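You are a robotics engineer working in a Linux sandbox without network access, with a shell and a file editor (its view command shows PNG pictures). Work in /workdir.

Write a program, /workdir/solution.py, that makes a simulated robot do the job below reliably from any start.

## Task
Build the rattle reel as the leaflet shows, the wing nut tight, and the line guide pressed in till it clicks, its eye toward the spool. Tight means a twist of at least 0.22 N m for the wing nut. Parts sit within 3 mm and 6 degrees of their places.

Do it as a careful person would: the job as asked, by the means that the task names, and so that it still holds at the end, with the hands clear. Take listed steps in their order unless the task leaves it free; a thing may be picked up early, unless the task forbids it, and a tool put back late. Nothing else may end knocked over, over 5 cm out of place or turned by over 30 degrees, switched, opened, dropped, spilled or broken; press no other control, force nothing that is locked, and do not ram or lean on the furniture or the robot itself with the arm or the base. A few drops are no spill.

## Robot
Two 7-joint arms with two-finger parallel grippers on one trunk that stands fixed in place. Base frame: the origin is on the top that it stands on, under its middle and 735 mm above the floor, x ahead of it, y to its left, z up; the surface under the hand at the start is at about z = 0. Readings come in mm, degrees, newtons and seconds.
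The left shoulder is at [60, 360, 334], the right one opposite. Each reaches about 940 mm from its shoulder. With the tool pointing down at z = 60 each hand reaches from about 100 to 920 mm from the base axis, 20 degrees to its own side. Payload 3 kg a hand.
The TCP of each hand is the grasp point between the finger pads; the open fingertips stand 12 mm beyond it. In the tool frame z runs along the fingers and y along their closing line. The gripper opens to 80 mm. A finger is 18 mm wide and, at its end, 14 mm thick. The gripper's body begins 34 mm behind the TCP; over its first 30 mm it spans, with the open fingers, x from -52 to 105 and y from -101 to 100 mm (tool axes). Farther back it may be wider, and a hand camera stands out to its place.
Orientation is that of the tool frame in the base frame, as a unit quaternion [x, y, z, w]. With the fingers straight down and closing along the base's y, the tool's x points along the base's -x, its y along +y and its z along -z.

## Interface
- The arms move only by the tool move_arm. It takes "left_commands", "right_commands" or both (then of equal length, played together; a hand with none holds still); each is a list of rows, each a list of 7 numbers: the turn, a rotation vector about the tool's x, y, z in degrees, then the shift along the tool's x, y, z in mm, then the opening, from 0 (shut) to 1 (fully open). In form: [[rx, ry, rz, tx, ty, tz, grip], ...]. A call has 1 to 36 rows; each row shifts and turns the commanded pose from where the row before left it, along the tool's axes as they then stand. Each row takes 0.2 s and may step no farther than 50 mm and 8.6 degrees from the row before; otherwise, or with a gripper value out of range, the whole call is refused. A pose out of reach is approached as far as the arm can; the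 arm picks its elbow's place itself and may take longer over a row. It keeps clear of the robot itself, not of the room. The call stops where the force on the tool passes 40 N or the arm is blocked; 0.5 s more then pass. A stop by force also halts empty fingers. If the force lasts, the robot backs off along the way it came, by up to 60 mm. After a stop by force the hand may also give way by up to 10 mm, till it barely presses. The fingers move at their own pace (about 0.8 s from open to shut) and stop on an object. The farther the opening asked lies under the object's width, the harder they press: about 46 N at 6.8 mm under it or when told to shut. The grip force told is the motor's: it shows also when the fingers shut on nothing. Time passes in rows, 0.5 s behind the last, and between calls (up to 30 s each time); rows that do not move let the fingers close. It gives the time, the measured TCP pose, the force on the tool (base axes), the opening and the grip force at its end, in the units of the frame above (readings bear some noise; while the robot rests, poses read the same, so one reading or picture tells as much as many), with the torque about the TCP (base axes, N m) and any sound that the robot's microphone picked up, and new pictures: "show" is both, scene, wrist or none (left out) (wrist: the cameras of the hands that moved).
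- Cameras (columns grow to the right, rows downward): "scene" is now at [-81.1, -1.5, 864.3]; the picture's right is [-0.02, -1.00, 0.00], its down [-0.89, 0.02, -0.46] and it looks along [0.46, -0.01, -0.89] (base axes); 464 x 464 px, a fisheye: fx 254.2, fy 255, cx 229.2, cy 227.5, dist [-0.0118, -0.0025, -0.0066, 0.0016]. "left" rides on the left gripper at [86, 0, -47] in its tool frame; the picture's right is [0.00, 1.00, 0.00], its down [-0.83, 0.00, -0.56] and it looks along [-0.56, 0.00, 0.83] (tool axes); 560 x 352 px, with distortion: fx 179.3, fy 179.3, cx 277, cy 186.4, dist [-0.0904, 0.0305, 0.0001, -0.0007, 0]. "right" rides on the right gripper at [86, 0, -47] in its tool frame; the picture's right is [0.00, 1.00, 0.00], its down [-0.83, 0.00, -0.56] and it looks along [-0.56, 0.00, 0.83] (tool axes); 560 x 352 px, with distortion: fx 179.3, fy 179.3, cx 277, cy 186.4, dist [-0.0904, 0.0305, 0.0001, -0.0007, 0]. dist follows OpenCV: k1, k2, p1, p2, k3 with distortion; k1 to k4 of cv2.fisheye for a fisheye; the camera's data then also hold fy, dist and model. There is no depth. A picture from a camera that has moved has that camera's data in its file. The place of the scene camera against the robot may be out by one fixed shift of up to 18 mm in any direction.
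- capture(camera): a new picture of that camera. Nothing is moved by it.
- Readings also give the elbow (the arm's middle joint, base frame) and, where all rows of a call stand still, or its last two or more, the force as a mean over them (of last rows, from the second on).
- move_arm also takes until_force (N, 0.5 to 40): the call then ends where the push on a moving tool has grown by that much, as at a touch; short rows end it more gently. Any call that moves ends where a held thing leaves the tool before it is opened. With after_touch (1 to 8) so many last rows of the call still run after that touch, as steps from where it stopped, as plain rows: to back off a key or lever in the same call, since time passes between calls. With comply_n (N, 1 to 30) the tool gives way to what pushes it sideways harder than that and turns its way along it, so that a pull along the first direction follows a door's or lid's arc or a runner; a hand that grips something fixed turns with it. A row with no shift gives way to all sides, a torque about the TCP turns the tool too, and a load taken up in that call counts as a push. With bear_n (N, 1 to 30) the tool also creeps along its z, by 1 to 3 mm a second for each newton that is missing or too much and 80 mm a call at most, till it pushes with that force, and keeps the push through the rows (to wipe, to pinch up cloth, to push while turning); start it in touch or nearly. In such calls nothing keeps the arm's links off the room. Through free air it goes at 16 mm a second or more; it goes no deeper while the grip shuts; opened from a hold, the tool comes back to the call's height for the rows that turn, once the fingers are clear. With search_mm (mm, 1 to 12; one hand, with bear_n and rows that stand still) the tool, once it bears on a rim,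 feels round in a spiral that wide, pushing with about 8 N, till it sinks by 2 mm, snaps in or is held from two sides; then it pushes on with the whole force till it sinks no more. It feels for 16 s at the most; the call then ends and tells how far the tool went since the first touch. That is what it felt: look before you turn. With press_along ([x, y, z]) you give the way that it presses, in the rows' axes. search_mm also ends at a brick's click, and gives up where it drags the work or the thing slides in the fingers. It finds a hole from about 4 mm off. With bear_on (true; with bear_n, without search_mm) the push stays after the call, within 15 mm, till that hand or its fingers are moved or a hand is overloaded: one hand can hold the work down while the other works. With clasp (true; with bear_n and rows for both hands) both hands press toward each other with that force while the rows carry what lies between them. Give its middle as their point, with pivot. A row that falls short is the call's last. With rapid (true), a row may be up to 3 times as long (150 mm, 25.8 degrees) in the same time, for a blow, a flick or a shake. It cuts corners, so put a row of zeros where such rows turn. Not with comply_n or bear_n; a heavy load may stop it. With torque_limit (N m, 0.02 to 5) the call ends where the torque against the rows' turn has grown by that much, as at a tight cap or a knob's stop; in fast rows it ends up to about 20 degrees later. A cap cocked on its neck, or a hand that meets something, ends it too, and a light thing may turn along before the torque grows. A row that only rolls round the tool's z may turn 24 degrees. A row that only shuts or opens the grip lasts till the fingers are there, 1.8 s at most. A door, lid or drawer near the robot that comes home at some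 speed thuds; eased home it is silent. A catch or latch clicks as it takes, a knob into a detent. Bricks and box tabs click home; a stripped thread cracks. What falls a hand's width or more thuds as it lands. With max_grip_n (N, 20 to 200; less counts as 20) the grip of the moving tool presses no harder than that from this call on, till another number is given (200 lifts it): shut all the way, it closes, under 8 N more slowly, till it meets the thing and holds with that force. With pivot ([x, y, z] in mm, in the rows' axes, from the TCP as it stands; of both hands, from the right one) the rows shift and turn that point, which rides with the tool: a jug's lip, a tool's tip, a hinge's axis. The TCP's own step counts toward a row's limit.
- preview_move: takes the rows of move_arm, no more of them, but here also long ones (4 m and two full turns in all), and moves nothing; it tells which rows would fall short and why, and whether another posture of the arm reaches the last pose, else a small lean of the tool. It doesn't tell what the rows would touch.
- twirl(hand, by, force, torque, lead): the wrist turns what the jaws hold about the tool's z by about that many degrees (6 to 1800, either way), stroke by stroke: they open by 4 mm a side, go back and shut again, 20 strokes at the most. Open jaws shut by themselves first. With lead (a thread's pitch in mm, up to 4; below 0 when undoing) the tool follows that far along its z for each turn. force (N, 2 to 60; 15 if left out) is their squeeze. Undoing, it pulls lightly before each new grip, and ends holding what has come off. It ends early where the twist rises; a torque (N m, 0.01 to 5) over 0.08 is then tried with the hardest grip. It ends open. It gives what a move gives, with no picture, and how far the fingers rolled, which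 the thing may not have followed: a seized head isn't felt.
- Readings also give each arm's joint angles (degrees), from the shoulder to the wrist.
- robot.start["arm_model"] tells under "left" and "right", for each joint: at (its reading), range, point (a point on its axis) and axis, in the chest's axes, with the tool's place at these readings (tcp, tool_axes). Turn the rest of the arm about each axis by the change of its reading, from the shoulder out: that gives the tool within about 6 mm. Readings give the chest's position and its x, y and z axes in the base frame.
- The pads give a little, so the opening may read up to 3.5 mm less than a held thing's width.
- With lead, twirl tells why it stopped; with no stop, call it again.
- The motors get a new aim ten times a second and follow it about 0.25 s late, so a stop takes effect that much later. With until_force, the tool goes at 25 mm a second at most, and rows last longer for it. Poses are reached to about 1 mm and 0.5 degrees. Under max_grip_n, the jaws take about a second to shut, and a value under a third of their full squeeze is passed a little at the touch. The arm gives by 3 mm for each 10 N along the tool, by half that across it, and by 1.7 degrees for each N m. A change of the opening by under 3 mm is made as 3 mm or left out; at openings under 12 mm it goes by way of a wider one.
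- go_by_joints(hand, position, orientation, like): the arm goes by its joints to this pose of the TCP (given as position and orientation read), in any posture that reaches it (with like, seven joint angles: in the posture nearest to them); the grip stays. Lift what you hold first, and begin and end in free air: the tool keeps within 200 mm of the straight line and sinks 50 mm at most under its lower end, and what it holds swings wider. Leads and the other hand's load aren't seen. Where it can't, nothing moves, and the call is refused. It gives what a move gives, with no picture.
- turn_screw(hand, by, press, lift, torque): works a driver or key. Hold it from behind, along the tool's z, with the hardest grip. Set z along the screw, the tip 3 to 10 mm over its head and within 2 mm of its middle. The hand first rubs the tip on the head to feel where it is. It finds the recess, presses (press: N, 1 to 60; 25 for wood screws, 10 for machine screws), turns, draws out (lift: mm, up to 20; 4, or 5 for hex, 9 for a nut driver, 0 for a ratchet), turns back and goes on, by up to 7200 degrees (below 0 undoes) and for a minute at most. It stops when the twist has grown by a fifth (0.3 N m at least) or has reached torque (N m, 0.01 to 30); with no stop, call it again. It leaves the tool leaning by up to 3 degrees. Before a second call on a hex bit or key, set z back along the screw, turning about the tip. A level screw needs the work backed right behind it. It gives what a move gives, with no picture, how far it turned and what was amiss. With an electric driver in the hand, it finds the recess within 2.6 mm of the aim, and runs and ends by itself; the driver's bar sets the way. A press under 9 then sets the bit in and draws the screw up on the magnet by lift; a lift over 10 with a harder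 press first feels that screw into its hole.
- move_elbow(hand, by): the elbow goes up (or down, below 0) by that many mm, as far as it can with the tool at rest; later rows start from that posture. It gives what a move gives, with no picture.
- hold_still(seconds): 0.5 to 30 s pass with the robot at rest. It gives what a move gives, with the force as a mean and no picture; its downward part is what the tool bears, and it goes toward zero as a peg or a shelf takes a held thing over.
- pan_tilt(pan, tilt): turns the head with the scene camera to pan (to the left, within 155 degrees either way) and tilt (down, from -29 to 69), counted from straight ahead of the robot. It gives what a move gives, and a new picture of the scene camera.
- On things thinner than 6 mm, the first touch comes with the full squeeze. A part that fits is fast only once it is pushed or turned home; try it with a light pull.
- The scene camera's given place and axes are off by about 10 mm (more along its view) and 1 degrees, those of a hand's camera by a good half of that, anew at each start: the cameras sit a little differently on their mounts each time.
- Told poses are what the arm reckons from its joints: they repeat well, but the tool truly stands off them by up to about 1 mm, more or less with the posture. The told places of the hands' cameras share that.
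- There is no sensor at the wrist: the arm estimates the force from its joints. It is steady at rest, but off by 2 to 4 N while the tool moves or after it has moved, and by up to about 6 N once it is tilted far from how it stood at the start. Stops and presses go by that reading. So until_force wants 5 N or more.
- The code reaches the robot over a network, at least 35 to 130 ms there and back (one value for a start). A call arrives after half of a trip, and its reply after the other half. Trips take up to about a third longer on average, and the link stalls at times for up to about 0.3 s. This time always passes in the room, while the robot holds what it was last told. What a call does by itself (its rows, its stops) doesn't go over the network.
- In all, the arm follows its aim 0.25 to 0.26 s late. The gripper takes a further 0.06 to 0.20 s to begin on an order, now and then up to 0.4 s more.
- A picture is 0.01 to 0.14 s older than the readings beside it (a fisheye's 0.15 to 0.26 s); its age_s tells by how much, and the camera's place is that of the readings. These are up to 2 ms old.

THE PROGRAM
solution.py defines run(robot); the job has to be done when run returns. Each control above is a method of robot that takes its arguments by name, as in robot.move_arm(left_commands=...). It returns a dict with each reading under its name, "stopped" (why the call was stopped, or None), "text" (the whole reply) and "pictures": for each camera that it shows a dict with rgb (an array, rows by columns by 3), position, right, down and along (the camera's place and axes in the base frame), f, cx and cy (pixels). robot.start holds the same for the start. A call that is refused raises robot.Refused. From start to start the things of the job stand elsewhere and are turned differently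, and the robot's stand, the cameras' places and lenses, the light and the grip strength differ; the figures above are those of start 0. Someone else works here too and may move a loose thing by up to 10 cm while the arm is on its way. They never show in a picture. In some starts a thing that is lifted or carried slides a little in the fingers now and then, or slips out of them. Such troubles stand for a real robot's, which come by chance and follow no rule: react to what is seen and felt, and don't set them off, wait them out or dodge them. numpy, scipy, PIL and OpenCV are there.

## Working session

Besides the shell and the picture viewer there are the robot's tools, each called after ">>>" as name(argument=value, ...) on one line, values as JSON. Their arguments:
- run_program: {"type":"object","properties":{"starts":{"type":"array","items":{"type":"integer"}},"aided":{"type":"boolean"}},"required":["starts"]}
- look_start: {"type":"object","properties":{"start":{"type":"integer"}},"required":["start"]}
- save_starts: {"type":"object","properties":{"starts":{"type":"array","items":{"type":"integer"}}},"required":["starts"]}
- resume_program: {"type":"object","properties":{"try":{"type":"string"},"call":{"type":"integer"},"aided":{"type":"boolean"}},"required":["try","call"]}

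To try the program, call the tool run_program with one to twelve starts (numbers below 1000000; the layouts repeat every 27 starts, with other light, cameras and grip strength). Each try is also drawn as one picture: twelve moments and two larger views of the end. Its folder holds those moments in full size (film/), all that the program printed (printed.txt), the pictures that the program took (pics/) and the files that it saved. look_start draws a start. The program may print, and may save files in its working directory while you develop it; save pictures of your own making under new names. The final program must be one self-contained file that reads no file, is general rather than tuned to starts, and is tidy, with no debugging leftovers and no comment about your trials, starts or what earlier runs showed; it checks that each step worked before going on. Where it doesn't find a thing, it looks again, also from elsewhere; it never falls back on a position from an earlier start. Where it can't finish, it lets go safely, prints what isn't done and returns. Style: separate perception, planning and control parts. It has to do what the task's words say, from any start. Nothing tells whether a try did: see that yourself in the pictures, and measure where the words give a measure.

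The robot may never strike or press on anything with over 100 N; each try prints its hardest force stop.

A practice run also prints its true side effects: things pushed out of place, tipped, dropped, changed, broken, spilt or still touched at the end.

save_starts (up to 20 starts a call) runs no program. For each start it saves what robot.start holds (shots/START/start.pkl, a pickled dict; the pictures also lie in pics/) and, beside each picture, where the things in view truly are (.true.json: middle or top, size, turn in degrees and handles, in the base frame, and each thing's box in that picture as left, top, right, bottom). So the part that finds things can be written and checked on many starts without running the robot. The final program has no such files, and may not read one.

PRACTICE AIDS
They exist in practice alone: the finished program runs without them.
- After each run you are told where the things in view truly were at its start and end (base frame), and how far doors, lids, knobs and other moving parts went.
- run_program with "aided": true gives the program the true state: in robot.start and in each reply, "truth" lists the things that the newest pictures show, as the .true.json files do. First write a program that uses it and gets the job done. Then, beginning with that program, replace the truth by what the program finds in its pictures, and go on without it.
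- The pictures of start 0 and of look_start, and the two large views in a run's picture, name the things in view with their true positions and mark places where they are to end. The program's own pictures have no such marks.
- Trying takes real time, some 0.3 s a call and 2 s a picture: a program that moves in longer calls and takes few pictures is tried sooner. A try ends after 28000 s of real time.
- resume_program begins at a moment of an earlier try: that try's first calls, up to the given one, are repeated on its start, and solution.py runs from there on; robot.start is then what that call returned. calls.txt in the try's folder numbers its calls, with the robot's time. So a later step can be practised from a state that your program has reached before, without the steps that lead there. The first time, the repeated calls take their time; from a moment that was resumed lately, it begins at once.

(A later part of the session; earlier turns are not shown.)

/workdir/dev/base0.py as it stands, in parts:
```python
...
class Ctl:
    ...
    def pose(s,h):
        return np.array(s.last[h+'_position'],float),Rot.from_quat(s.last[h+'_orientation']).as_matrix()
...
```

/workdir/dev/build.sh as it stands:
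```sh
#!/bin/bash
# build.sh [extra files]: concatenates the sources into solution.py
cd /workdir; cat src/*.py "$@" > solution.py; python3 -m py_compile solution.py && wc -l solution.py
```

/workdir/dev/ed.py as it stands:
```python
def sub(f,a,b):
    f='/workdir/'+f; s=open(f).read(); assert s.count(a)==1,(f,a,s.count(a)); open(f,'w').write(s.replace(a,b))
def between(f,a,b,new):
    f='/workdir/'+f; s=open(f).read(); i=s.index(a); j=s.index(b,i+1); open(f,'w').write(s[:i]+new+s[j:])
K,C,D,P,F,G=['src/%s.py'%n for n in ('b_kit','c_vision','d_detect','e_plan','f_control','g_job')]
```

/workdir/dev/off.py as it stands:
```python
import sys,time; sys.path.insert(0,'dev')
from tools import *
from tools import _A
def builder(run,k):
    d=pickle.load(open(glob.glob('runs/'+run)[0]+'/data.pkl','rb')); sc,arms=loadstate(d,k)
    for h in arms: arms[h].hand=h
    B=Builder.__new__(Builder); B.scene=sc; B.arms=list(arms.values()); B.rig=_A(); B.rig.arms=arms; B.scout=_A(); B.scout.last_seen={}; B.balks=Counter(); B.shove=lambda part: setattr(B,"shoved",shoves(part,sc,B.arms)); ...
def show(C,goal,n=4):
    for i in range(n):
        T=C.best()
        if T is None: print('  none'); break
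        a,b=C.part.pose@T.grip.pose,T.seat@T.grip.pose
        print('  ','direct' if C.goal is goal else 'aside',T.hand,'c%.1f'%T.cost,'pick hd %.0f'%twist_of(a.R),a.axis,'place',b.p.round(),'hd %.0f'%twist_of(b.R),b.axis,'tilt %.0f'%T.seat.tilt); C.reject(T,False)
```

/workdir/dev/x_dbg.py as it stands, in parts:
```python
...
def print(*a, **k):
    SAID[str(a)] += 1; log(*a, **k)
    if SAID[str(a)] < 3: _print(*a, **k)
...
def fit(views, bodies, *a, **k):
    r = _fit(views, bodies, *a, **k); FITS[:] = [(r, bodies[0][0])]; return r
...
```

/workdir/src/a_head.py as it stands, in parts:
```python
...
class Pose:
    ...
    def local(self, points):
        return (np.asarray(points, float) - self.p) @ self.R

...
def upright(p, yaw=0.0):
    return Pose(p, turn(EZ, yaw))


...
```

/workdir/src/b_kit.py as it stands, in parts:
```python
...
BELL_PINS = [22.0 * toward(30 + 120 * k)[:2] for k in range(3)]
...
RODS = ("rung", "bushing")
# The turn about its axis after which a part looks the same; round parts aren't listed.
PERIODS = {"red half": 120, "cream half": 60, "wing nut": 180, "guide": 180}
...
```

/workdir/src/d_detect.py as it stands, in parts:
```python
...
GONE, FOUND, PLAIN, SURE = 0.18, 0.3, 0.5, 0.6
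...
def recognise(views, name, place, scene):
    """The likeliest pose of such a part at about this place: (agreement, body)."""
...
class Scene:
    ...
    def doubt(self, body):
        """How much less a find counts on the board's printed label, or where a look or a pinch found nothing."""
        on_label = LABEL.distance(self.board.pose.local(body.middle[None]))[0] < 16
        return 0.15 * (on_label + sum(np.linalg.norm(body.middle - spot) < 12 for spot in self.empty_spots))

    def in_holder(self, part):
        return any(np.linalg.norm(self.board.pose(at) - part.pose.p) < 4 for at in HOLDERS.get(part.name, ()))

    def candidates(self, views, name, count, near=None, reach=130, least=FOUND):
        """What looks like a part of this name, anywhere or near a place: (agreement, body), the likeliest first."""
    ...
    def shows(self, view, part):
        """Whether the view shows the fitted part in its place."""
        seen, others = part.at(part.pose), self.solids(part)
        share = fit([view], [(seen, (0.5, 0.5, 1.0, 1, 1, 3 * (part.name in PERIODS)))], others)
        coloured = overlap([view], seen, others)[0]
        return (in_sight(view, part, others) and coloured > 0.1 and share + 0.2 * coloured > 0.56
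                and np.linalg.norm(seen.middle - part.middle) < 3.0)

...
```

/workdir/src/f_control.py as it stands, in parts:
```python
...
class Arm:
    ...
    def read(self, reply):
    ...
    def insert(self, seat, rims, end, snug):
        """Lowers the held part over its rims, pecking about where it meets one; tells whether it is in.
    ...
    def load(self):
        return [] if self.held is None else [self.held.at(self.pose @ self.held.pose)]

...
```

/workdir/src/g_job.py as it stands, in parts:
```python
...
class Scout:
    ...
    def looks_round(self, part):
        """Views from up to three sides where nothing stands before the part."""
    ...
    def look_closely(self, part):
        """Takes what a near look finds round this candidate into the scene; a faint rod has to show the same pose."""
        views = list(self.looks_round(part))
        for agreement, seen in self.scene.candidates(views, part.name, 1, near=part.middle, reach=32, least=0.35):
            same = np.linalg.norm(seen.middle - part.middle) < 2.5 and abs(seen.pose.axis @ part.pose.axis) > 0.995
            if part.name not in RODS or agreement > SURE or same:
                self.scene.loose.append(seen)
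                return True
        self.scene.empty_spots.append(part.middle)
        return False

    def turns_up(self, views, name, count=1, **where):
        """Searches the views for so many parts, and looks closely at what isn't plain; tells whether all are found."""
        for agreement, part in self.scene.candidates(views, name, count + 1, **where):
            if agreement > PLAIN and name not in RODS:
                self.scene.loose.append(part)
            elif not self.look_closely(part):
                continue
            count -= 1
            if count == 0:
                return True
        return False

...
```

```bash
cd /workdir; cat > dev/t.py <<'EOF'
from off import *
R=[]
for r in sorted(glob.glob('runs/0(57|58|6)*/data.pkl')+glob.glob('runs/05[78]*/data.pkl')+glob.glob('runs/06*/data.pkl')):
    d=pickle.load(open(r,'rb')); offs={}
    for v in d.get('views',[]):
        T=v.get('truth') or []
        red=[t for t in T if t['name']=='red spool half' and 63<t['centre'][2]<67 and abs(t['centre'][0]-303)<5]
        if not red: continue
        F=upright(red[0]['centre'],red[0]['yaw'])
        for t in T:
            if t['name']=='reel bell' and 62<t['centre'][2]<66:
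                q=F.local(t['centre'])[:2]; k=np.argmin([np.linalg.norm(q-p) for p in BELL_PINS]); o=q-BELL_PINS[k]
                if np.linalg.norm(o)<8: offs.setdefault(k,[]).append(o)
    for k,o in offs.items(): R.append((np.linalg.norm(np.mean(o[-6:],0)),np.linalg.norm(np.mean(o[:3],0)),r[5:-9],k,np.mean(o[-6:],0).round(1)))
R.sort(key=lambda x:-x[0]); print(len(R),np.percentile([x[0] for x in R],[50,75,90,100]))
for x in R[:8]: print('%.1f %.1f'%x[:2],*x[2:])
print(T[0])
EOF
python3 -c "import sys,os;sys.path.insert(0,'dev');exec(open('dev/t.py').read())"
```

```text
117 [0.64 0.8  1.22 1.62]
1.6 1.6 058_start249 1 [-0.  -1.6]
1.6 0.7 058_start246 0 [-0.9 -1.3]
1.5 1.5 057_start222 2 [-1.4 -0.6]
1.5 1.5 060_start269 2 [0.3 1.5]
1.5 1.5 060_start269 0 [-0.4  1.4]
1.4 1.7 058_start238 1 [1.1 0.9]
1.4 1.4 060_start242 0 [-1. -1.]
1.4 0.8 057_start234 2 [-0.3  1.4]
{'name': 'red spool half', 'centre': [302.0, -216.0, 65.0], 'size': [104.0, 104.0, 44.0], 'yaw': -167.0, 'tilt': 0, 'foot_top_z': [43.0, 87.0]}
```

```bash
cd /workdir; cat > /tmp/e.py <<'EOF'
import sys; sys.path.insert(0,'dev')
from ed import *
sub(D,'''        share = fit([view], [(seen, (0.5, 0.5, 1.0, 1, 1, 3 * (part.name in PERIODS)))], others)
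''','''        play = 1.1 if part.name == "bell" else 0.5
        share = fit([view], [(seen, (play, play, 1.0, 1, 1, 3 * (part.name in PERIODS)))], others)
''')
sub(D,'''        return 0.15 * (on_label + sum(np.linalg.norm(body.middle - spot) < 12 for spot in self.empty_spots))
''','''        misses = sum(name == body.name and np.linalg.norm(body.middle - spot) < 12 for name, spot in self.empty_spots)
        return 0.15 * (on_label + misses)
''')
sub(G,'''        """Takes what a near look finds round this candidate into the scene; a faint rod has to show the same pose."""
        views = list(self.looks_round(part))
        for agreement, seen in self.scene.candidates(views, part.name, 1, near=part.middle, reach=32, least=0.35):
            same = np.linalg.norm(seen.middle - part.middle) < 2.5 and abs(seen.pose.axis @ part.pose.axis) > 0.995
            if part.name not in RODS or agreement > SURE or same:
                self.scene.loose.append(seen)
                return True
        self.scene.empty_spots.append(part.middle)
        return False
''','''        """Takes what a near look finds round this candidate into the scene.

        It must not look more like another part, and a faint rod has to show the same pose as before.
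        """
        scene, views = self.scene, list(self.looks_round(part))
        for agreement, seen in scene.candidates(views, part.name, 1, near=part.middle, reach=32, least=0.35):
            same = np.linalg.norm(seen.middle - part.middle) < 2.5 and abs(seen.pose.axis @ part.pose.axis) > 0.995
            if (part.name not in RODS or agreement > SURE or same) and not scene.mistaken(views, seen, agreement):
                scene.loose.append(seen)
                return True
        scene.empty_spots.append((part.name, part.middle))
        return False
''')
sub(G,"            if agreement > PLAIN and name not in RODS:\n","            if agreement > PLAIN and name not in RODS and not self.scene.mistaken(views, part, agreement):\n")
sub(G,"scene.empty_spots.append(part.middle)\n                    raise","scene.empty_spots.append((part.name, part.middle))\n                    raise")
sub(D,'''    def in_holder(self, part):''','''    def mistaken(self, views, part, agreement):
        """Whether what was taken for this part agrees better with another of its colour."""
        return any(recognise(views, other, part.middle, self)[0] > agreement
                   for pair in LOOKALIKES if part.name in pair for other in pair - {part.name})

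    def in_holder(self, part):''')
sub(K,'''# The turn about its axis after which''','''LOOKALIKES = [{"spacer", "wing nut"}]
# The turn about its axis after which''')
EOF
python3 /tmp/e.py; grep -n empty_spots src/*.py dev/x_*.py; dev/build.sh dev/rec.py dev/x_dbg.py
```

```text
src/d_detect.py:265:        self.loose, self.built, self.empty_spots = [], [], []
src/d_detect.py:347:        misses = sum(name == body.name and np.linalg.norm(body.middle - spot) < 12 for name, spot in self.empty_spots)
src/g_job.py:115:        scene.empty_spots.append((part.name, part.middle))
src/g_job.py:142:            self.scene.empty_spots.clear()
src/g_job.py:255:                    scene.empty_spots.append((part.name, part.middle))
2698 solution.py
```

>>> run_program(starts=[309,310,311,312,313,314,315,316,317,318,319,320], aided=true)

```text
start 309: the program ran to its end; ended at 959 s after 548 calls; force stops 0; side effects: none; picture: runs/064_start309/film.png
truly, at the start (base frame, mm): spool spacer middle [414.0, -279.0, 18.0], turned -161.0 degrees; spool bushing middle [377.0, -111.0, 47.0], turned -45.0 degrees; red spool half middle [91.0, -116.0, 34.0], turned 53.0 degrees; cream spool half middle [215.0, -308.0, 19.0], turned -101.0 degrees; reel bell middle [373.0, -179.0, 21.0], turned -130.0 degrees; reel bell middle [466.0, -142.0, 21.0], turned 137.0 degrees; reel bell middle [320.0, -341.0, 21.0], turned 33.0 degrees; spool rung middle [451.0, -249.0, 42.0], turned -45.0 degrees; spool rung middle [487.0, -284.0, 42.0], turned -45.0 degrees; spool rung middle [522.0, -320.0, 42.0], turned -45.0 degrees; spool rung middle [490.0, -210.0, 42.0], turned -45.0 degrees; spool rung middle [525.0, -245.0, 42.0], turned -45.0 degrees; spool rung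 middle [561.0, -281.0, 42.0], turned -45.0 degrees; drag washer middle [419.0, -153.0, 22.0], turned -45.0 degrees; wing nut middle [645.0, -257.0, 10.0], turned 50.0 degrees; line guide middle [430.0, -411.0, 49.0], turned -45.0 degrees
truly, at the end (base frame, mm): red spool half middle [304.0, -215.0, 65.0], turned 73.0 degrees; cream spool half middle [304.0, -215.0, 99.0], turned -47.0 degrees; spool rung middle [278.0, -188.0, 73.0], turned -47.0 degrees; spool rung middle [315.0, -179.0, 73.0], turned -76.0 degrees; spool rung middle [341.0, -207.0, 73.0], turned -120.0 degrees; spool rung middle [293.0, -252.0, 73.0], turned -95.0 degrees; spool rung middle [267.0, -224.0, 73.0], turned -32.0 degrees; spool rung middle [330.0, -243.0, 73.0], turned 88.0 degrees; drag washer middle [304.0, -215.0, 113.0], turned -46.0 degrees; wing nut middle [304.0, -215.0, 125.0], turned 130.0 degrees
Trying again: the bell isn't where it was.
  screwed True 2245 -0.07
END call 548 t 959 short 4 0

start 310: the program ran to its end; ended at 346 s after 402 calls; force stops 0; side effects: reel spool is still touched; picture: runs/064_start310/film.png
truly, at the start (base frame, mm): spool spacer middle [374.0, -274.0, 18.0], turned -156.0 degrees; spool bushing middle [377.0, -111.0, 47.0], turned -45.0 degrees; red spool half middle [89.0, -147.0, 33.0], turned -134.0 degrees; cream spool half middle [262.0, -19.0, 24.0], turned -136.0 degrees; reel bell middle [361.0, -318.0, 21.0], turned 84.0 degrees; reel bell middle [606.0, -231.0, 9.0], turned 149.0 degrees; reel bell middle [207.0, -280.0, 7.0], turned 130.0 degrees; spool rung middle [451.0, -249.0, 42.0], turned -45.0 degrees; spool rung middle [487.0, -284.0, 42.0], turned -45.0 degrees; spool rung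 middle [522.0, -320.0, 42.0], turned -45.0 degrees; spool rung middle [490.0, -210.0, 42.0], turned -45.0 degrees; spool rung middle [525.0, -245.0, 42.0], turned -45.0 degrees; spool rung middle [561.0, -281.0, 42.0], turned -45.0 degrees; drag washer middle [419.0, -153.0, 22.0], turned -45.0 degrees; wing nut middle [652.0, -253.0, 10.0], turned 75.0 degrees; line guide middle [430.0, -411.0, 49.0], turned -45.0 degrees
truly, at the end (base frame, mm): spool spacer middle [303.0, -215.0, 37.0], turned 24.0 degrees; spool bushing middle [304.0, -215.0, 78.0], turned -55.0 degrees; red spool half middle [88.0, -149.0, 58.0], turned -134.0 degrees; cream spool half middle [262.0, -19.0, 24.0], turned -136.0 degrees; reel bell middle [361.0, -318.0, 21.0], turned 84.0 degrees; spool rung middle [451.0, -249.0, 42.0], turned -45.0 degrees; spool rung middle [487.0, -284.0, 42.0], turned -45.0 degrees; drag washer middle [419.0, -153.0, 22.0], turned -45.0 degrees; line guide middle [430.0, -411.0, 49.0], turned -45.0 degrees; reel bracket middle [287.0, -199.0, 70.0], turned -45.0 degrees; reel parts board middle [320.0, -168.0, 18.0], turned -45.0 degrees; pump work board middle [-1.0, -107.0, -282.0], turned -45.0 degrees; reel leaflet middle [498.0, 16.0, 133.0], turned -44.0 degrees
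  REACH 124 time: 248.2 | left_position: [83.2, -156.8, 83.7] | left_orientation: [0.821, 0.561, 0.104, -0.021] | left_wrist_force: [-0.2, 1.7, 1.5] | left_wrist_torque: [-0.23, 0.04, 0.12] | left_width: 36.5 | left_grasp_fo
  STOP 124 [  82.2 -157.1   83.5] reach
  REACH 125 time: 249.0 | left_position: [82.9, -157.0, 84.0] | left_orientation: [0.821, 0.561, 0.104, -0.02] | left_wrist_force: [0.0, 1.6, 1.5] | left_wrist_torque: [-0.23, 0.09, 0.13] | left_width: 36.5 | left_grasp_forc
Trying again: the fingers missed the red half.
  UNWIND left True
Trying again: the arm didn't get there with the red half.
FAIL at 2 call 402 se Stuck(f"there is no place to put the {part.name} down") <run_path>.Stuck: there is no place to put the red half down

start 311: the program ran to its end; ended at 966 s after 566 calls; force stops 0; side effects: none; picture: runs/064_start311/film.png
truly, at the start (base frame, mm): spool spacer middle [245.0, -275.0, 18.0], turned -43.0 degrees; spool bushing middle [377.0, -111.0, 47.0], turned -45.0 degrees; red spool half middle [139.0, -115.0, 34.0], turned -131.0 degrees; cream spool half middle [183.0, 16.0, 24.0], turned 139.0 degrees; reel bell middle [295.0, -118.0, 21.0], turned -152.0 degrees; reel bell middle [170.0, -267.0, 9.0], turned 148.0 degrees; reel bell middle [249.0, -331.0, 9.0], turned -163.0 degrees; spool rung middle [451.0, -249.0, 42.0], turned -45.0 degrees; spool rung middle [487.0, -284.0, 42.0], turned -45.0 degrees; spool rung middle [522.0, -320.0, 42.0], turned -45.0 degrees; spool rung middle [490.0, -210.0, 42.0], turned -45.0 degrees; spool rung middle [525.0, -245.0, 42.0], turned -45.0 degrees; spool rung middle [561.0, -281.0, 42.0], turned -45.0 degrees; drag washer middle [419.0, -153.0, 22.0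], turned -45.0 degrees; wing nut middle [414.0, -311.0, 22.0], turned -150.0 degrees; line guide middle [430.0, -411.0, 49.0], turned -45.0 degrees
truly, at the end (base frame, mm): red spool half middle [302.0, -214.0, 65.0], turned -163.0 degrees; cream spool half middle [303.0, -214.0, 99.0], turned 77.0 degrees; spool rung middle [310.0, -177.0, 73.0], turned -59.0 degrees; spool rung middle [275.0, -188.0, 73.0], turned -73.0 degrees; spool rung middle [338.0, -203.0, 73.0], turned -161.0 degrees; spool rung middle [266.0, -226.0, 73.0], turned -53.0 degrees; spool rung middle [294.0, -251.0, 73.0], turned -25.0 degrees; spool rung middle [330.0, -240.0, 73.0], turned -146.0 degrees; drag washer middle [303.0, -214.0, 113.0], turned -62.0 degrees; wing nut middle [303.0, -215.0, 125.0], turned 135.0 degrees; line guide middle [248.0, -157.0, 52.0], turned -46.0 degrees; reel leaflet middle [516.0, 6.0, 133.0], turned -46.0 degrees
Trying again: the spacer isn't where it was.
  screwed True 2256 -0.04
END call 566 t 966 short 0 0

start 312: the program ran to its end; ended at 954 s after 546 calls; force stops 0; side effects: none; picture: runs/064_start312/film.png
truly, at the start (base frame, mm): spool spacer middle [545.0, -441.0, 6.0], turned 135.0 degrees; spool bushing middle [377.0, -111.0, 47.0], turned -45.0 degrees; red spool half middle [142.0, -231.0, 30.0], turned 11.0 degrees; cream spool half middle [238.0, 26.0, 24.0], turned -45.0 degrees; reel bell middle [291.0, -373.0, 9.0], turned 104.0 degrees; reel bell middle [444.0, -496.0, 9.0], turned 2.0 degrees; reel bell middle [202.0, -307.0, 9.0], turned -167.0 degrees; spool rung middle [451.0, -249.0, 42.0], turned -45.0 degrees; spool rung middle [487.0, -284.0, 42.0], turned -45.0 degrees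; spool rung middle [522.0, -320.0, 42.0], turned -45.0 degrees; spool rung middle [490.0, -210.0, 42.0], turned -45.0 degrees; spool rung middle [525.0, -245.0, 42.0], turned -45.0 degrees; spool rung middle [561.0, -281.0, 42.0], turned -45.0 degrees; drag washer middle [419.0, -153.0, 22.0], turned -45.0 degrees; wing nut middle [402.0, -393.0, 22.0], turned -127.0 degrees; line guide middle [430.0, -411.0, 49.0], turned -45.0 degrees
truly, at the end (base frame, mm): red spool half middle [303.0, -215.0, 65.0], turned -46.0 degrees; cream spool half middle [303.0, -215.0, 99.0], turned -106.0 degrees; spool rung middle [330.0, -243.0, 73.0], turned -46.0 degrees; spool rung middle [341.0, -206.0, 73.0], turned -29.0 degrees; spool rung middle [267.0, -224.0, 73.0], turned -32.0 degrees; spool rung middle [314.0, -179.0, 73.0], turned -91.0 degrees; spool rung middle [277.0, -188.0, 73.0], turned -61.0 degrees; spool rung middle [293.0, -252.0, 73.0], turned 89.0 degrees; drag washer middle [304.0, -215.0, 113.0], turned 43.0 degrees; wing nut middle [303.0, -214.0, 125.0], turned 132.0 degrees; reel leaflet middle [510.0, 14.0, 133.0], turned -44.0 degrees
  screwed True 2228 -0.19
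END call 546 t 954 short 0 0

start 313: the program ran to its end; ended at 969 s after 567 calls; force stops 0; side effects: none; picture: runs/064_start313/film.png
truly, at the start (base frame, mm): spool spacer middle [197.0, -92.0, 18.0], turned -38.0 degrees; spool bushing middle [377.0, -111.0, 47.0], turned -45.0 degrees; red spool half middle [91.0, -160.0, 31.0], turned -41.0 degrees; cream spool half middle [238.0, 26.0, 24.0], turned -45.0 degrees; reel bell middle [501.0, -354.0, 21.0], turned 54.0 degrees; reel bell middle [388.0, -406.0, 21.0], turned -81.0 degrees; spool rung middle [451.0, -249.0, 42.0], turned -45.0 degrees; spool rung middle [487.0, -284.0, 42.0], turned -45.0 degrees; spool rung middle [522.0, -320.0, 42.0], turned -45.0 degrees; spool rung middle [490.0, -210.0, 42.0], turned -45.0 degrees; spool rung middle [525.0, -245.0, 42.0], turned -45.0 degrees; spool rung middle [561.0, -281.0, 42.0], turned -45.0 degrees; drag washer middle [419.0, -153.0, 22.0], turned -45.0 degrees; wing nut middle [335.0, -419.0, 10.0], turned -29.0 degrees; line guide middle [430.0, -411.0, 49.0], turned -45.0 degrees; reel leaflet middle [517.0, 11.0, 133.0], turned -43.0 degrees
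truly, at the end (base frame, mm): red spool half middle [303.0, -215.0, 65.0], turned -47.0 degrees; cream spool half middle [303.0, -214.0, 99.0], turned -107.0 degrees; spool rung middle [277.0, -187.0, 73.0], turned -62.0 degrees; spool rung middle [329.0, -242.0, 73.0], turned -47.0 degrees; spool rung middle [314.0, -178.0, 73.0], turned -61.0 degrees; spool rung middle [292.0, -251.0, 73.0], turned -95.0 degrees; spool rung middle [340.0, -206.0, 73.0], turned -166.0 degrees; drag washer middle [303.0, -215.0, 113.0], turned -62.0 degrees; wing nut middle [304.0, -214.0, 125.0], turned 29.0 degrees; line guide middle [248.0, -157.0, 52.0], turned -45.0 degrees; reel leaflet middle [517.0, 11.0, 133.0], turned -43.0 degrees
  screwed True 2227 -0.11
END call 567 t 969 short 4 0

start 314: the program ran to its end; ended at 1282 s after 712 calls; force stops 0; side effects: none; picture: runs/064_start314/film.png
truly, at the start (base frame, mm): spool spacer middle [435.0, -220.0, 18.0], turned -35.0 degrees; spool bushing middle [377.0, -111.0, 47.0], turned -45.0 degrees; red spool half middle [115.0, -99.0, 34.0], turned 73.0 degrees; cream spool half middle [238.0, 26.0, 24.0], turned -45.0 degrees; reel bell middle [249.0, -263.0, 21.0], turned -98.0 degrees; reel bell middle [626.0, -238.0, 7.0], turned 43.0 degrees; reel bell middle [490.0, -484.0, 9.0], turned -30.0 degrees; spool rung middle [451.0, -249.0, 42.0], turned -45.0 degrees; spool rung middle [487.0, -284.0, 42.0], turned -45.0 degrees; spool rung middle [522.0, -320.0, 42.0], turned -45.0 degrees; spool rung middle [490.0, -210.0, 42.0], turned -45.0 degrees; spool rung middle [525.0, -245.0, 42.0], turned -45.0 degrees; spool rung middle [561.0, -281.0, 42.0], turned -45.0 degrees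; drag washer middle [419.0, -153.0, 22.0], turned -45.0 degrees; wing nut middle [549.0, -365.0, 10.0], turned 54.0 degrees; line guide middle [430.0, -411.0, 49.0], turned -45.0 degrees
truly, at the end (base frame, mm): red spool half middle [304.0, -216.0, 65.0], turned -166.0 degrees; cream spool half middle [304.0, -215.0, 99.0], turned -45.0 degrees; spool rung middle [267.0, -225.0, 73.0], turned -2.0 degrees; spool rung middle [341.0, -206.0, 73.0], turned -46.0 degrees; spool rung middle [277.0, -189.0, 73.0], turned -62.0 degrees; spool rung middle [330.0, -243.0, 73.0], turned -61.0 degrees; spool rung middle [294.0, -252.0, 73.0], turned -107.0 degrees; spool rung middle [314.0, -179.0, 73.0], turned -88.0 degrees; drag washer middle [303.0, -215.0, 113.0], turned -17.0 degrees; wing nut middle [303.0, -214.0, 125.0], turned -95.0 degrees; line guide middle [247.0, -157.0, 52.0], turned -45.0 degrees; reel leaflet middle [507.0, 25.0, 133.0], turned -44.0 degrees
Trying again: a rung doesn't stand upright.
  screwed True 2215 0.15
END call 712 t 1282 short 4 0

start 315: the program ran to its end; ended at 1042 s after 575 calls; force stops 0; side effects: none; picture: runs/064_start315/film.png
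truly, at the start (base frame, mm): spool spacer middle [269.0, -63.0, 18.0], turned 17.0 degrees; spool bushing middle [377.0, -111.0, 47.0], turned -45.0 degrees; red spool half middle [93.0, -127.0, 34.0], turned 61.0 degrees; cream spool half middle [238.0, 26.0, 24.0], turned -45.0 degrees; reel bell middle [304.0, -368.0, 9.0], turned -87.0 degrees; reel bell middle [602.0, -257.0, 21.0], turned -78.0 degrees; reel bell middle [365.0, -331.0, 21.0], turned 102.0 degrees; spool rung middle [451.0, -249.0, 42.0], turned -45.0 degrees; spool rung middle [487.0, -284.0, 42.0], turned -45.0 degrees; spool rung middle [522.0, -320.0, 42.0], turned -45.0 degrees; spool rung middle [490.0, -210.0, 42.0], turned -45.0 degrees; spool rung middle [525.0, -245.0, 42.0], turned -45.0 degrees; spool rung middle [561.0, -281.0, 42.0], turned -45.0 degrees; drag washer middle [419.0, -153.0, 22.0], turned -45.0 degrees; wing nut middle [373.0, -466.0, 10.0], turned 169.0 degrees; line guide middle [430.0, -411.0, 49.0], turned -45.0 degrees
truly, at the end (base frame, mm): red spool half middle [304.0, -216.0, 65.0], turned 76.0 degrees; cream spool half middle [304.0, -216.0, 99.0], turned 17.0 degrees; spool rung middle [313.0, -179.0, 73.0], turned -44.0 degrees; spool rung middle [277.0, -190.0, 73.0], turned -59.0 degrees; spool rung middle [340.0, -205.0, 73.0], turned -119.0 degrees; spool rung middle [295.0, -253.0, 73.0], turned -107.0 degrees; spool rung middle [268.0, -226.0, 73.0], turned -30.0 degrees; spool rung middle [332.0, -242.0, 73.0], turned 106.0 degrees; drag washer middle [303.0, -215.0, 113.0], turned 73.0 degrees; wing nut middle [304.0, -215.0, 125.0], turned -175.0 degrees; reel leaflet middle [506.0, 14.0, 133.0], turned -46.0 degrees
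Trying again: the fingers missed the wing nut.
  STOP 417 [ 305.8 -468.9  110. ] stopped in row 4 (right hand): the held thing left the tool; the commanded pose is now the
Trying again: the wing nut slipped out of the fingers.
  screwed True 2221 0.09
END call 575 t 1042 short 0 0

start 316: the program ran to its end; ended at 976 s after 546 calls; force stops 0; side effects: none; picture: runs/064_start316/film.png
truly, at the start (base frame, mm): spool spacer middle [347.0, -302.0, 18.0], turned 150.0 degrees; spool bushing middle [377.0, -111.0, 47.0], turned -45.0 degrees; red spool half middle [127.0, -104.0, 34.0], turned -32.0 degrees; cream spool half middle [238.0, 26.0, 24.0], turned -45.0 degrees; reel bell middle [180.0, -206.0, 21.0], turned -168.0 degrees; reel bell middle [385.0, -462.0, 9.0], turned -68.0 degrees; reel bell middle [252.0, -269.0, 21.0], turned 29.0 degrees; spool rung middle [451.0, -249.0, 42.0], turned -45.0 degrees; spool rung middle [487.0, -284.0, 42.0], turned -45.0 degrees; spool rung middle [522.0, -320.0, 42.0], turned -45.0 degrees; spool rung middle [490.0, -210.0, 42.0], turned -45.0 degrees; spool rung middle [525.0, -245.0, 42.0], turned -45.0 degrees; spool rung middle [561.0, -281.0, 42.0], turned -45.0 degrees; drag washer middle [419.0, -153.0, 22.0], turned -45.0 degrees; wing nut middle [295.0, -409.0, 10.0], turned 163.0 degrees; line guide middle [430.0, -411.0, 49.0], turned -45.0 degrees
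truly, at the end (base frame, mm): red spool half middle [304.0, -216.0, 65.0], turned 72.0 degrees; cream spool half middle [304.0, -216.0, 99.0], turned 12.0 degrees; spool rung middle [267.0, -224.0, 73.0], turned -18.0 degrees; spool rung middle [342.0, -208.0, 73.0], turned -46.0 degrees; spool rung middle [279.0, -188.0, 73.0], turned -63.0 degrees; spool rung middle [330.0, -244.0, 73.0], turned -63.0 degrees; spool rung middle [293.0, -252.0, 73.0], turned -109.0 degrees; spool rung middle [316.0, -180.0, 73.0], turned -91.0 degrees; drag washer middle [304.0, -216.0, 113.0], turned 55.0 degrees; wing nut middle [304.0, -216.0, 125.0], turned 178.0 degrees; line guide middle [248.0, -158.0, 52.0], turned -45.0 degrees; reel leaflet middle [519.0, 19.0, 133.0], turned -45.0 degrees
  screwed True 2227 -0.08
END call 546 t 976 short 0 0

start 317: the program ran to its end; ended at 1078 s after 605 calls; force stops 0; side effects: none; picture: runs/064_start317/film.png
truly, at the start (base frame, mm): spool spacer middle [402.0, -312.0, 18.0], turned -25.0 degrees; spool bushing middle [377.0, -111.0, 47.0], turned -45.0 degrees; red spool half middle [144.0, -69.0, 34.0], turned -45.0 degrees; cream spool half middle [238.0, 26.0, 24.0], turned -45.0 degrees; reel bell middle [525.0, -184.0, 21.0], turned 159.0 degrees; reel bell middle [491.0, -407.0, 9.0], turned -12.0 degrees; reel bell middle [561.0, -368.0, 9.0], turned -69.0 degrees; spool rung middle [451.0, -249.0, 42.0], turned -45.0 degrees; spool rung middle [487.0, -284.0, 42.0], turned -45.0 degrees; spool rung middle [522.0, -320.0, 42.0], turned -45.0 degrees; spool rung middle [490.0, -210.0, 42.0], turned -45.0 degrees; spool rung middle [525.0, -245.0, 42.0], turned -45.0 degrees;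 spool rung middle [561.0, -281.0, 42.0], turned -45.0 degrees; drag washer middle [419.0, -153.0, 22.0], turned -45.0 degrees; wing nut middle [348.0, -444.0, 10.0], turned -156.0 degrees; line guide middle [430.0, -411.0, 49.0], turned -45.0 degrees
truly, at the end (base frame, mm): red spool half middle [303.0, -215.0, 65.0], turned -44.0 degrees; cream spool half middle [302.0, -214.0, 99.0], turned -104.0 degrees; spool rung middle [275.0, -188.0, 73.0], turned -15.0 degrees; spool rung middle [312.0, -178.0, 73.0], turned -58.0 degrees; spool rung middle [339.0, -204.0, 73.0], turned -150.0 degrees; spool rung middle [266.0, -225.0, 73.0], turned -90.0 degrees; spool rung middle [293.0, -252.0, 73.0], turned -57.0 degrees; spool rung middle [329.0, -241.0, 73.0], turned -163.0 degrees; drag washer middle [303.0, -215.0, 113.0], turned -46.0 degrees; wing nut middle [303.0, -214.0, 125.0], turned 131.0 degrees; reel leaflet middle [506.0, 33.0, 133.0], turned -45.0 degrees
  SHOVE right [ 482.3 -430.3   22.8] [ 412.3 -551.5   22.8] [-0.6  0.3 -0.7]
  screwed True 2275 -0.01
END call 605 t 1078 short 0 0

start 318: the program ran to its end; ended at 1036 s after 620 calls; force stops 0; side effects: none; picture: runs/064_start318/film.png
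truly, at the start (base frame, mm): spool spacer middle [221.0, -260.0, 18.0], turned 43.0 degrees; spool bushing middle [377.0, -111.0, 47.0], turned -45.0 degrees; red spool half middle [144.0, -69.0, 34.0], turned -45.0 degrees; cream spool half middle [238.0, 26.0, 24.0], turned -45.0 degrees; reel bell middle [162.0, -261.0, 9.0], turned -127.0 degrees; reel bell middle [576.0, -249.0, 21.0], turned -111.0 degrees; reel bell middle [252.0, -356.0, 7.0], turned -64.0 degrees; spool rung middle [451.0, -249.0, 42.0], turned -45.0 degrees; spool rung middle [487.0, -284.0, 42.0], turned -45.0 degrees; spool rung middle [522.0, -320.0, 42.0], turned -45.0 degrees; spool rung middle [490.0, -210.0, 42.0], turned -45.0 degrees; spool rung middle [525.0, -245.0, 42.0], turned -45.0 degrees; spool rung middle [561.0, -281.0, 42.0], turned -45.0 degrees; drag washer middle [419.0, -153.0, 22.0], turned -45.0 degrees; wing nut middle [354.0, -303.0, 22.0], turned -50.0 degrees; line guide middle [430.0, -411.0, 49.0], turned -45.0 degrees
truly, at the end (base frame, mm): red spool half middle [303.0, -215.0, 65.0], turned -45.0 degrees; cream spool half middle [304.0, -215.0, 99.0], turned -44.0 degrees; spool rung middle [313.0, -178.0, 73.0], turned -47.0 degrees; spool rung middle [277.0, -189.0, 73.0], turned -59.0 degrees; spool rung middle [340.0, -205.0, 73.0], turned -113.0 degrees; spool rung middle [294.0, -252.0, 73.0], turned -103.0 degrees; spool rung middle [267.0, -225.0, 73.0], turned -57.0 degrees; spool rung middle [331.0, -242.0, 73.0], turned -60.0 degrees; drag washer middle [304.0, -215.0, 113.0], turned -47.0 degrees; wing nut middle [304.0, -215.0, 125.0], turned 65.0 degrees; line guide middle [248.0, -158.0, 52.0], turned -42.0 degrees; reel leaflet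 middle [523.0, 13.0, 133.0], turned -43.0 degrees
  screwed True 2220 0.15
END call 620 t 1036 short 0 0

start 319: the program ran to its end; ended at 1040 s after 597 calls; force stops 0; side effects: none; picture: runs/064_start319/film.png
truly, at the start (base frame, mm): spool spacer middle [334.0, -113.0, 18.0], turned -45.0 degrees; spool bushing middle [377.0, -111.0, 47.0], turned -45.0 degrees; red spool half middle [92.0, -133.0, 34.0], turned 10.0 degrees; cream spool half middle [242.0, -14.0, 24.0], turned 47.0 degrees; reel bell middle [499.0, -370.0, 21.0], turned -24.0 degrees; reel bell middle [576.0, -341.0, 9.0], turned -31.0 degrees; reel bell middle [408.0, -469.0, 9.0], turned 46.0 degrees; spool rung middle [451.0, -249.0, 42.0], turned -45.0 degrees; spool rung middle [487.0, -284.0, 42.0], turned -45.0 degrees; spool rung middle [522.0, -320.0, 42.0], turned -45.0 degrees; spool rung middle [490.0, -210.0, 42.0], turned -45.0 degrees; spool rung middle [525.0, -245.0, 42.0], turned -45.0 degrees; spool rung middle [561.0, -281.0, 42.0], turned -45.0 degrees; drag washer middle [419.0, -153.0, 22.0], turned -45.0 degrees; wing nut middle [234.0, -267.0, 22.0], turned -57.0 degrees; line guide middle [430.0, -411.0, 49.0], turned -45.0 degrees
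truly, at the end (base frame, mm): red spool half middle [303.0, -216.0, 65.0], turned 73.0 degrees; cream spool half middle [303.0, -215.0, 99.0], turned 13.0 degrees; spool rung middle [315.0, -179.0, 73.0], turned -48.0 degrees; spool rung middle [278.0, -188.0, 73.0], turned -61.0 degrees; spool rung middle [340.0, -207.0, 73.0], turned -135.0 degrees; spool rung middle [292.0, -252.0, 73.0], turned -109.0 degrees; spool rung middle [329.0, -244.0, 73.0], turned 104.0 degrees; drag washer middle [304.0, -216.0, 113.0], turned -62.0 degrees; wing nut middle [304.0, -215.0, 125.0], turned -148.0 degrees; line guide middle [248.0, -158.0, 52.0], turned -45.0 degrees; reel leaflet middle [521.0, 22.0, 133.0], turned -45.0 degrees
  screwed True 2222 0.09
END call 597 t 1040 short 0 0

start 320: the program ran to its end; ended at 1022 s after 596 calls; force stops 0; side effects: none; picture: runs/064_start320/film.png
truly, at the start (base frame, mm): spool spacer middle [386.0, -335.0, 18.0], turned 121.0 degrees; spool bushing middle [377.0, -111.0, 47.0], turned -45.0 degrees; red spool half middle [222.0, -291.0, 31.0], turned -129.0 degrees; cream spool half middle [238.0, 26.0, 24.0], turned -45.0 degrees; reel bell middle [454.0, -187.0, 21.0], turned -29.0 degrees; reel bell middle [373.0, -178.0, 21.0], turned 53.0 degrees; reel bell middle [494.0, -334.0, 21.0], turned 146.0 degrees; spool rung middle [451.0, -249.0, 42.0], turned -45.0 degrees; spool rung middle [487.0, -284.0, 42.0], turned -45.0 degrees; spool rung middle [522.0, -320.0, 42.0], turned -45.0 degrees; spool rung middle [490.0, -210.0, 42.0], turned -45.0 degrees; spool rung middle [525.0, -245.0, 42.0], turned -45.0 degrees; spool rung middle [561.0, -281.0, 42.0], turned -45.0 degrees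; drag washer middle [419.0, -153.0, 22.0], turned -45.0 degrees; wing nut middle [577.0, -328.0, 13.0], turned 108.0 degrees; line guide middle [430.0, -411.0, 49.0], turned -45.0 degrees
truly, at the end (base frame, mm): red spool half middle [305.0, -216.0, 65.0], turned -47.0 degrees; cream spool half middle [304.0, -215.0, 99.0], turned 13.0 degrees; spool rung middle [293.0, -252.0, 73.0], turned -92.0 degrees; spool rung middle [342.0, -207.0, 73.0], turned -78.0 degrees; spool rung middle [268.0, -224.0, 73.0], turned -33.0 degrees; spool rung middle [331.0, -243.0, 73.0], turned -61.0 degrees; spool rung middle [315.0, -179.0, 73.0], turned -106.0 degrees; drag washer middle [304.0, -216.0, 113.0], turned 58.0 degrees; wing nut middle [304.0, -215.0, 125.0], turned -179.0 degrees; reel leaflet middle [498.0, 27.0, 133.0], turned -43.0 degrees
  STOP 138 [ 527.3 -297.   102.5] stopped in row 4 (right hand): the held thing left the tool; the commanded pose is now the
Trying again: the wing nut slipped out of the fingers.
  screwed True 2223 0.15
END call 596 t 1022 short 0 0
```

```bash
cd /workdir; ls; wc -l src/*.py; sed -n 1,400p runs/064_start310/log.txt | cut -c1-220 | head -150
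```

```text
__pycache__
dev
pics
runs
shots
solution.py
src
start0
   278 src/a_head.py
   175 src/b_kit.py
   261 src/c_vision.py
   422 src/d_detect.py
   576 src/e_plan.py
   335 src/f_control.py
   520 src/g_job.py
  2567 total
 search red half 7 [(np.float64(0.73), array([  88., -148.,   33.]), 12)]
 search cream half 7 [(np.float64(0.74), array([261., -19.,  24.]), 0)]
 search bell 7 [(np.float64(0.58), array([ 605., -231.,    9.]), 0), (np.float64(0.56), array([ 206., -280.,    7.]), 96), (np.float64(0.52), array([ 360., -318.,   21.]), 0)]
 search spacer 7 [(np.float64(0.88), array([ 373., -274.,   19.]), 0), (np.float64(0.45), array([ 62., -85.,  24.]), 90)]
 search wing nut 7 [(np.float64(0.68), array([ 651., -253.,   11.]), 0), (np.float64(0.32), array([289.,  81.,   7.]), 123)]
0 place_part spacer call 37 t 58 short 0
 take l c1.3 lean 0 hd 150>-15 fall 51 agr 0.90 moved [0.2 0.  0. ] w 23.0/24
 held 0.73 end 51.3 d [ 0.2  0.1 -0.2] [-0.   1.3  0. ] off [ 0.4  0.3 -1. ] 
  touch holding [ 0.  -0.4 96.1] F [-0.7  2.   2.4]
  touch holding [-0.6 -0.2 96. ] F [-0.6  1.3  1.5]
  touch holding [ 0.8 -1.  96.4] F [-0.2  1.6  1.7]
 seen True 0.72 n102 [-0.2  0.   0.6] true (array([ 0.4,  0.3, -0.8]), 24.0, 0)
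1 place_part bushing call 63 t 129 short 0
 take l c2.5 lean 0 hd -15>-30 fall 0 agr 0.43 moved [ 0.4 -0.2 -0. ] w 11.4/12
 held 0.70 end 0.0 d [-0.4  0.1 -1.5] [ 0.1 -0.4  0. ] off [ 0.3  0.3 -0.6] 
 seen True 0.55 n156 [0.7 0.3 0.3] true (array([ 1.2,  0.2, -0.3]), -55.0, 0)
2 move_away bell call 83 t 157 short 0
 take ASIDE tilt 96>97 l c14.4 lean 9 hd -122>-180 fall 0 agr 0.51 moved [-0.  -1.1 -0. ] w 14.2/15
 search bell 1 []
2 move_away bell call 100 t 198 short 0
 take ASIDE tilt 97>36 l c7.9 lean -24 hd -178>-150 fall 7 agr 0.60 moved [-0.1  0.3 -0. ] w 14.4/15
2 place_part red half call 117 t 232 short 0
  REACH 124 time: 248.2 | left_position: [83.2, -156.8, 83.7] | left_orientation: [0.821, 0.561, 0.104, -0.021] | left_wrist_force: [-0.2, 1.7, 1.5] | left_wrist_torque: [-0.23, 0.04, 0.12] | left_width: 36.5 | left_gras
  STOP 124 [  82.2 -157.1   83.5] reach
  REACH 125 time: 249.0 | left_position: [82.9, -157.0, 84.0] | left_orientation: [0.821, 0.561, 0.104, -0.02] | left_wrist_force: [0.0, 1.6, 1.5] | left_wrist_torque: [-0.23, 0.09, 0.13] | left_width: 36.5 | left_grasp_
  missed left 14.4 22 [4.5 0.  6. ] [ 0.   0.  38.5] [ 0.1  0.1 -1. ]
Trying again: the fingers missed the red half.
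2 place_part red half call 126 t 250 short 0
  UNWIND left True
 search red half 3 [(np.float64(0.56), array([  88., -147.,   34.]), 12)]
 take l c2.4 lean -12 hd -111>-22 fall 8 agr 0.76 moved [-0.1  0.1 -0.3] w 19.9/22
Trying again: the arm didn't get there with the red half.
FAIL at 2 call 402 se Stuck(f"there is no place to put the {part.name} down") <run_path>.Stuck: there is no place to put the red half down 
Traceback (most recent call last):
  File "solution.py", line 2489, in attempt
    action(*arguments)
    ~~~~~~^^^^^^^^^^^^
  File "solution.py", line 2441, in place_part
    self.fit_part(self.rig.arms[transfer.hand], step, transfer)
    ~~~~~~~~~~~~~^^^^^^^^^^^^^^^^^^^^^^^^^^^^^^^^^^^^^^^^^^^^^^
  File "solution.py", line 2422, in fit_part
    self.bring_in(arm, step, seat)
    ~~~~~~~~~~~~~^^^^^^^^^^^^^^^^^
  File "solution.py", line 2404, in bring_in
    end = self.align(arm, step, seat, margin)
  File "solution.py", line 2611, in g
    r = f(self, *a, **k)
  File "solution.py", line 2367, in align
    self.carry(arm, carrier.pose @ seat, step.headroom)
    ~~~~~~~~~~^^^^^^^^^^^^^^^^^^^^^^^^^^^^^^^^^^^^^^^^^
  File "solution.py", line 2322, in carry
    raise Mishap(f"the arm didn't get there with the {arm.held.name}")
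<run_path>.Mishap: the arm didn't get there with the red half

During handling of the above exception, another exception occurred:

Traceback (most recent call last):
  File "solution.py", line 2693, in run
    MODEL = robot.start; B = Builder(robot, locate_board(robot)); B.build()
                                                                  ~~~~~~~^^
  File "solution.py", line 2512, in build
    self.assemble()
    ~~~~~~~~~~~~~^^
  File "solution.py", line 2526, in assemble
    self.attempt(self.place_part, step)
    ~~~~~~~~~~~~^^^^^^^^^^^^^^^^^^^^^^^
  File "solution.py", line 2611, in g
    r = f(self, *a, **k)
  File "solution.py", line 2494, in attempt
    self.free_hand(arm)
    ~~~~~~~~~~~~~~^^^^^
  File "solution.py", line 2344, in free_hand
    raise Stuck(f"there is no place to put the {part.name} down")
<run_path>.Stuck: there is no place to put the red half down

time: 331.1
left_position: [82.5, -155.9, 80.4]
left_orientation: [0.819, 0.562, 0.111, -0.025]
left_wrist_force: [-0.2, -0.4, -1.4]
left_wrist_torque: [0.06, 0.06, -0.06]
left_width: 19.9
left_grasp_force: 38.2
left_joint angles: [81.4, 23.9, 7.8, 126.2, -18.6, 41.2, -7.1]
left_elbow: [79.1, 158.1, 590.0]
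right_position: [23.8, -923.8, 314.6]
right_orientation: [0.633, 0.76, 0.091, -0.116]
right_wrist_force: [-0.1, 1.7, -0.9]
right_wrist_torque: [0.0, -0.02, -0.05]
right_width: 80.0
right_grasp
```

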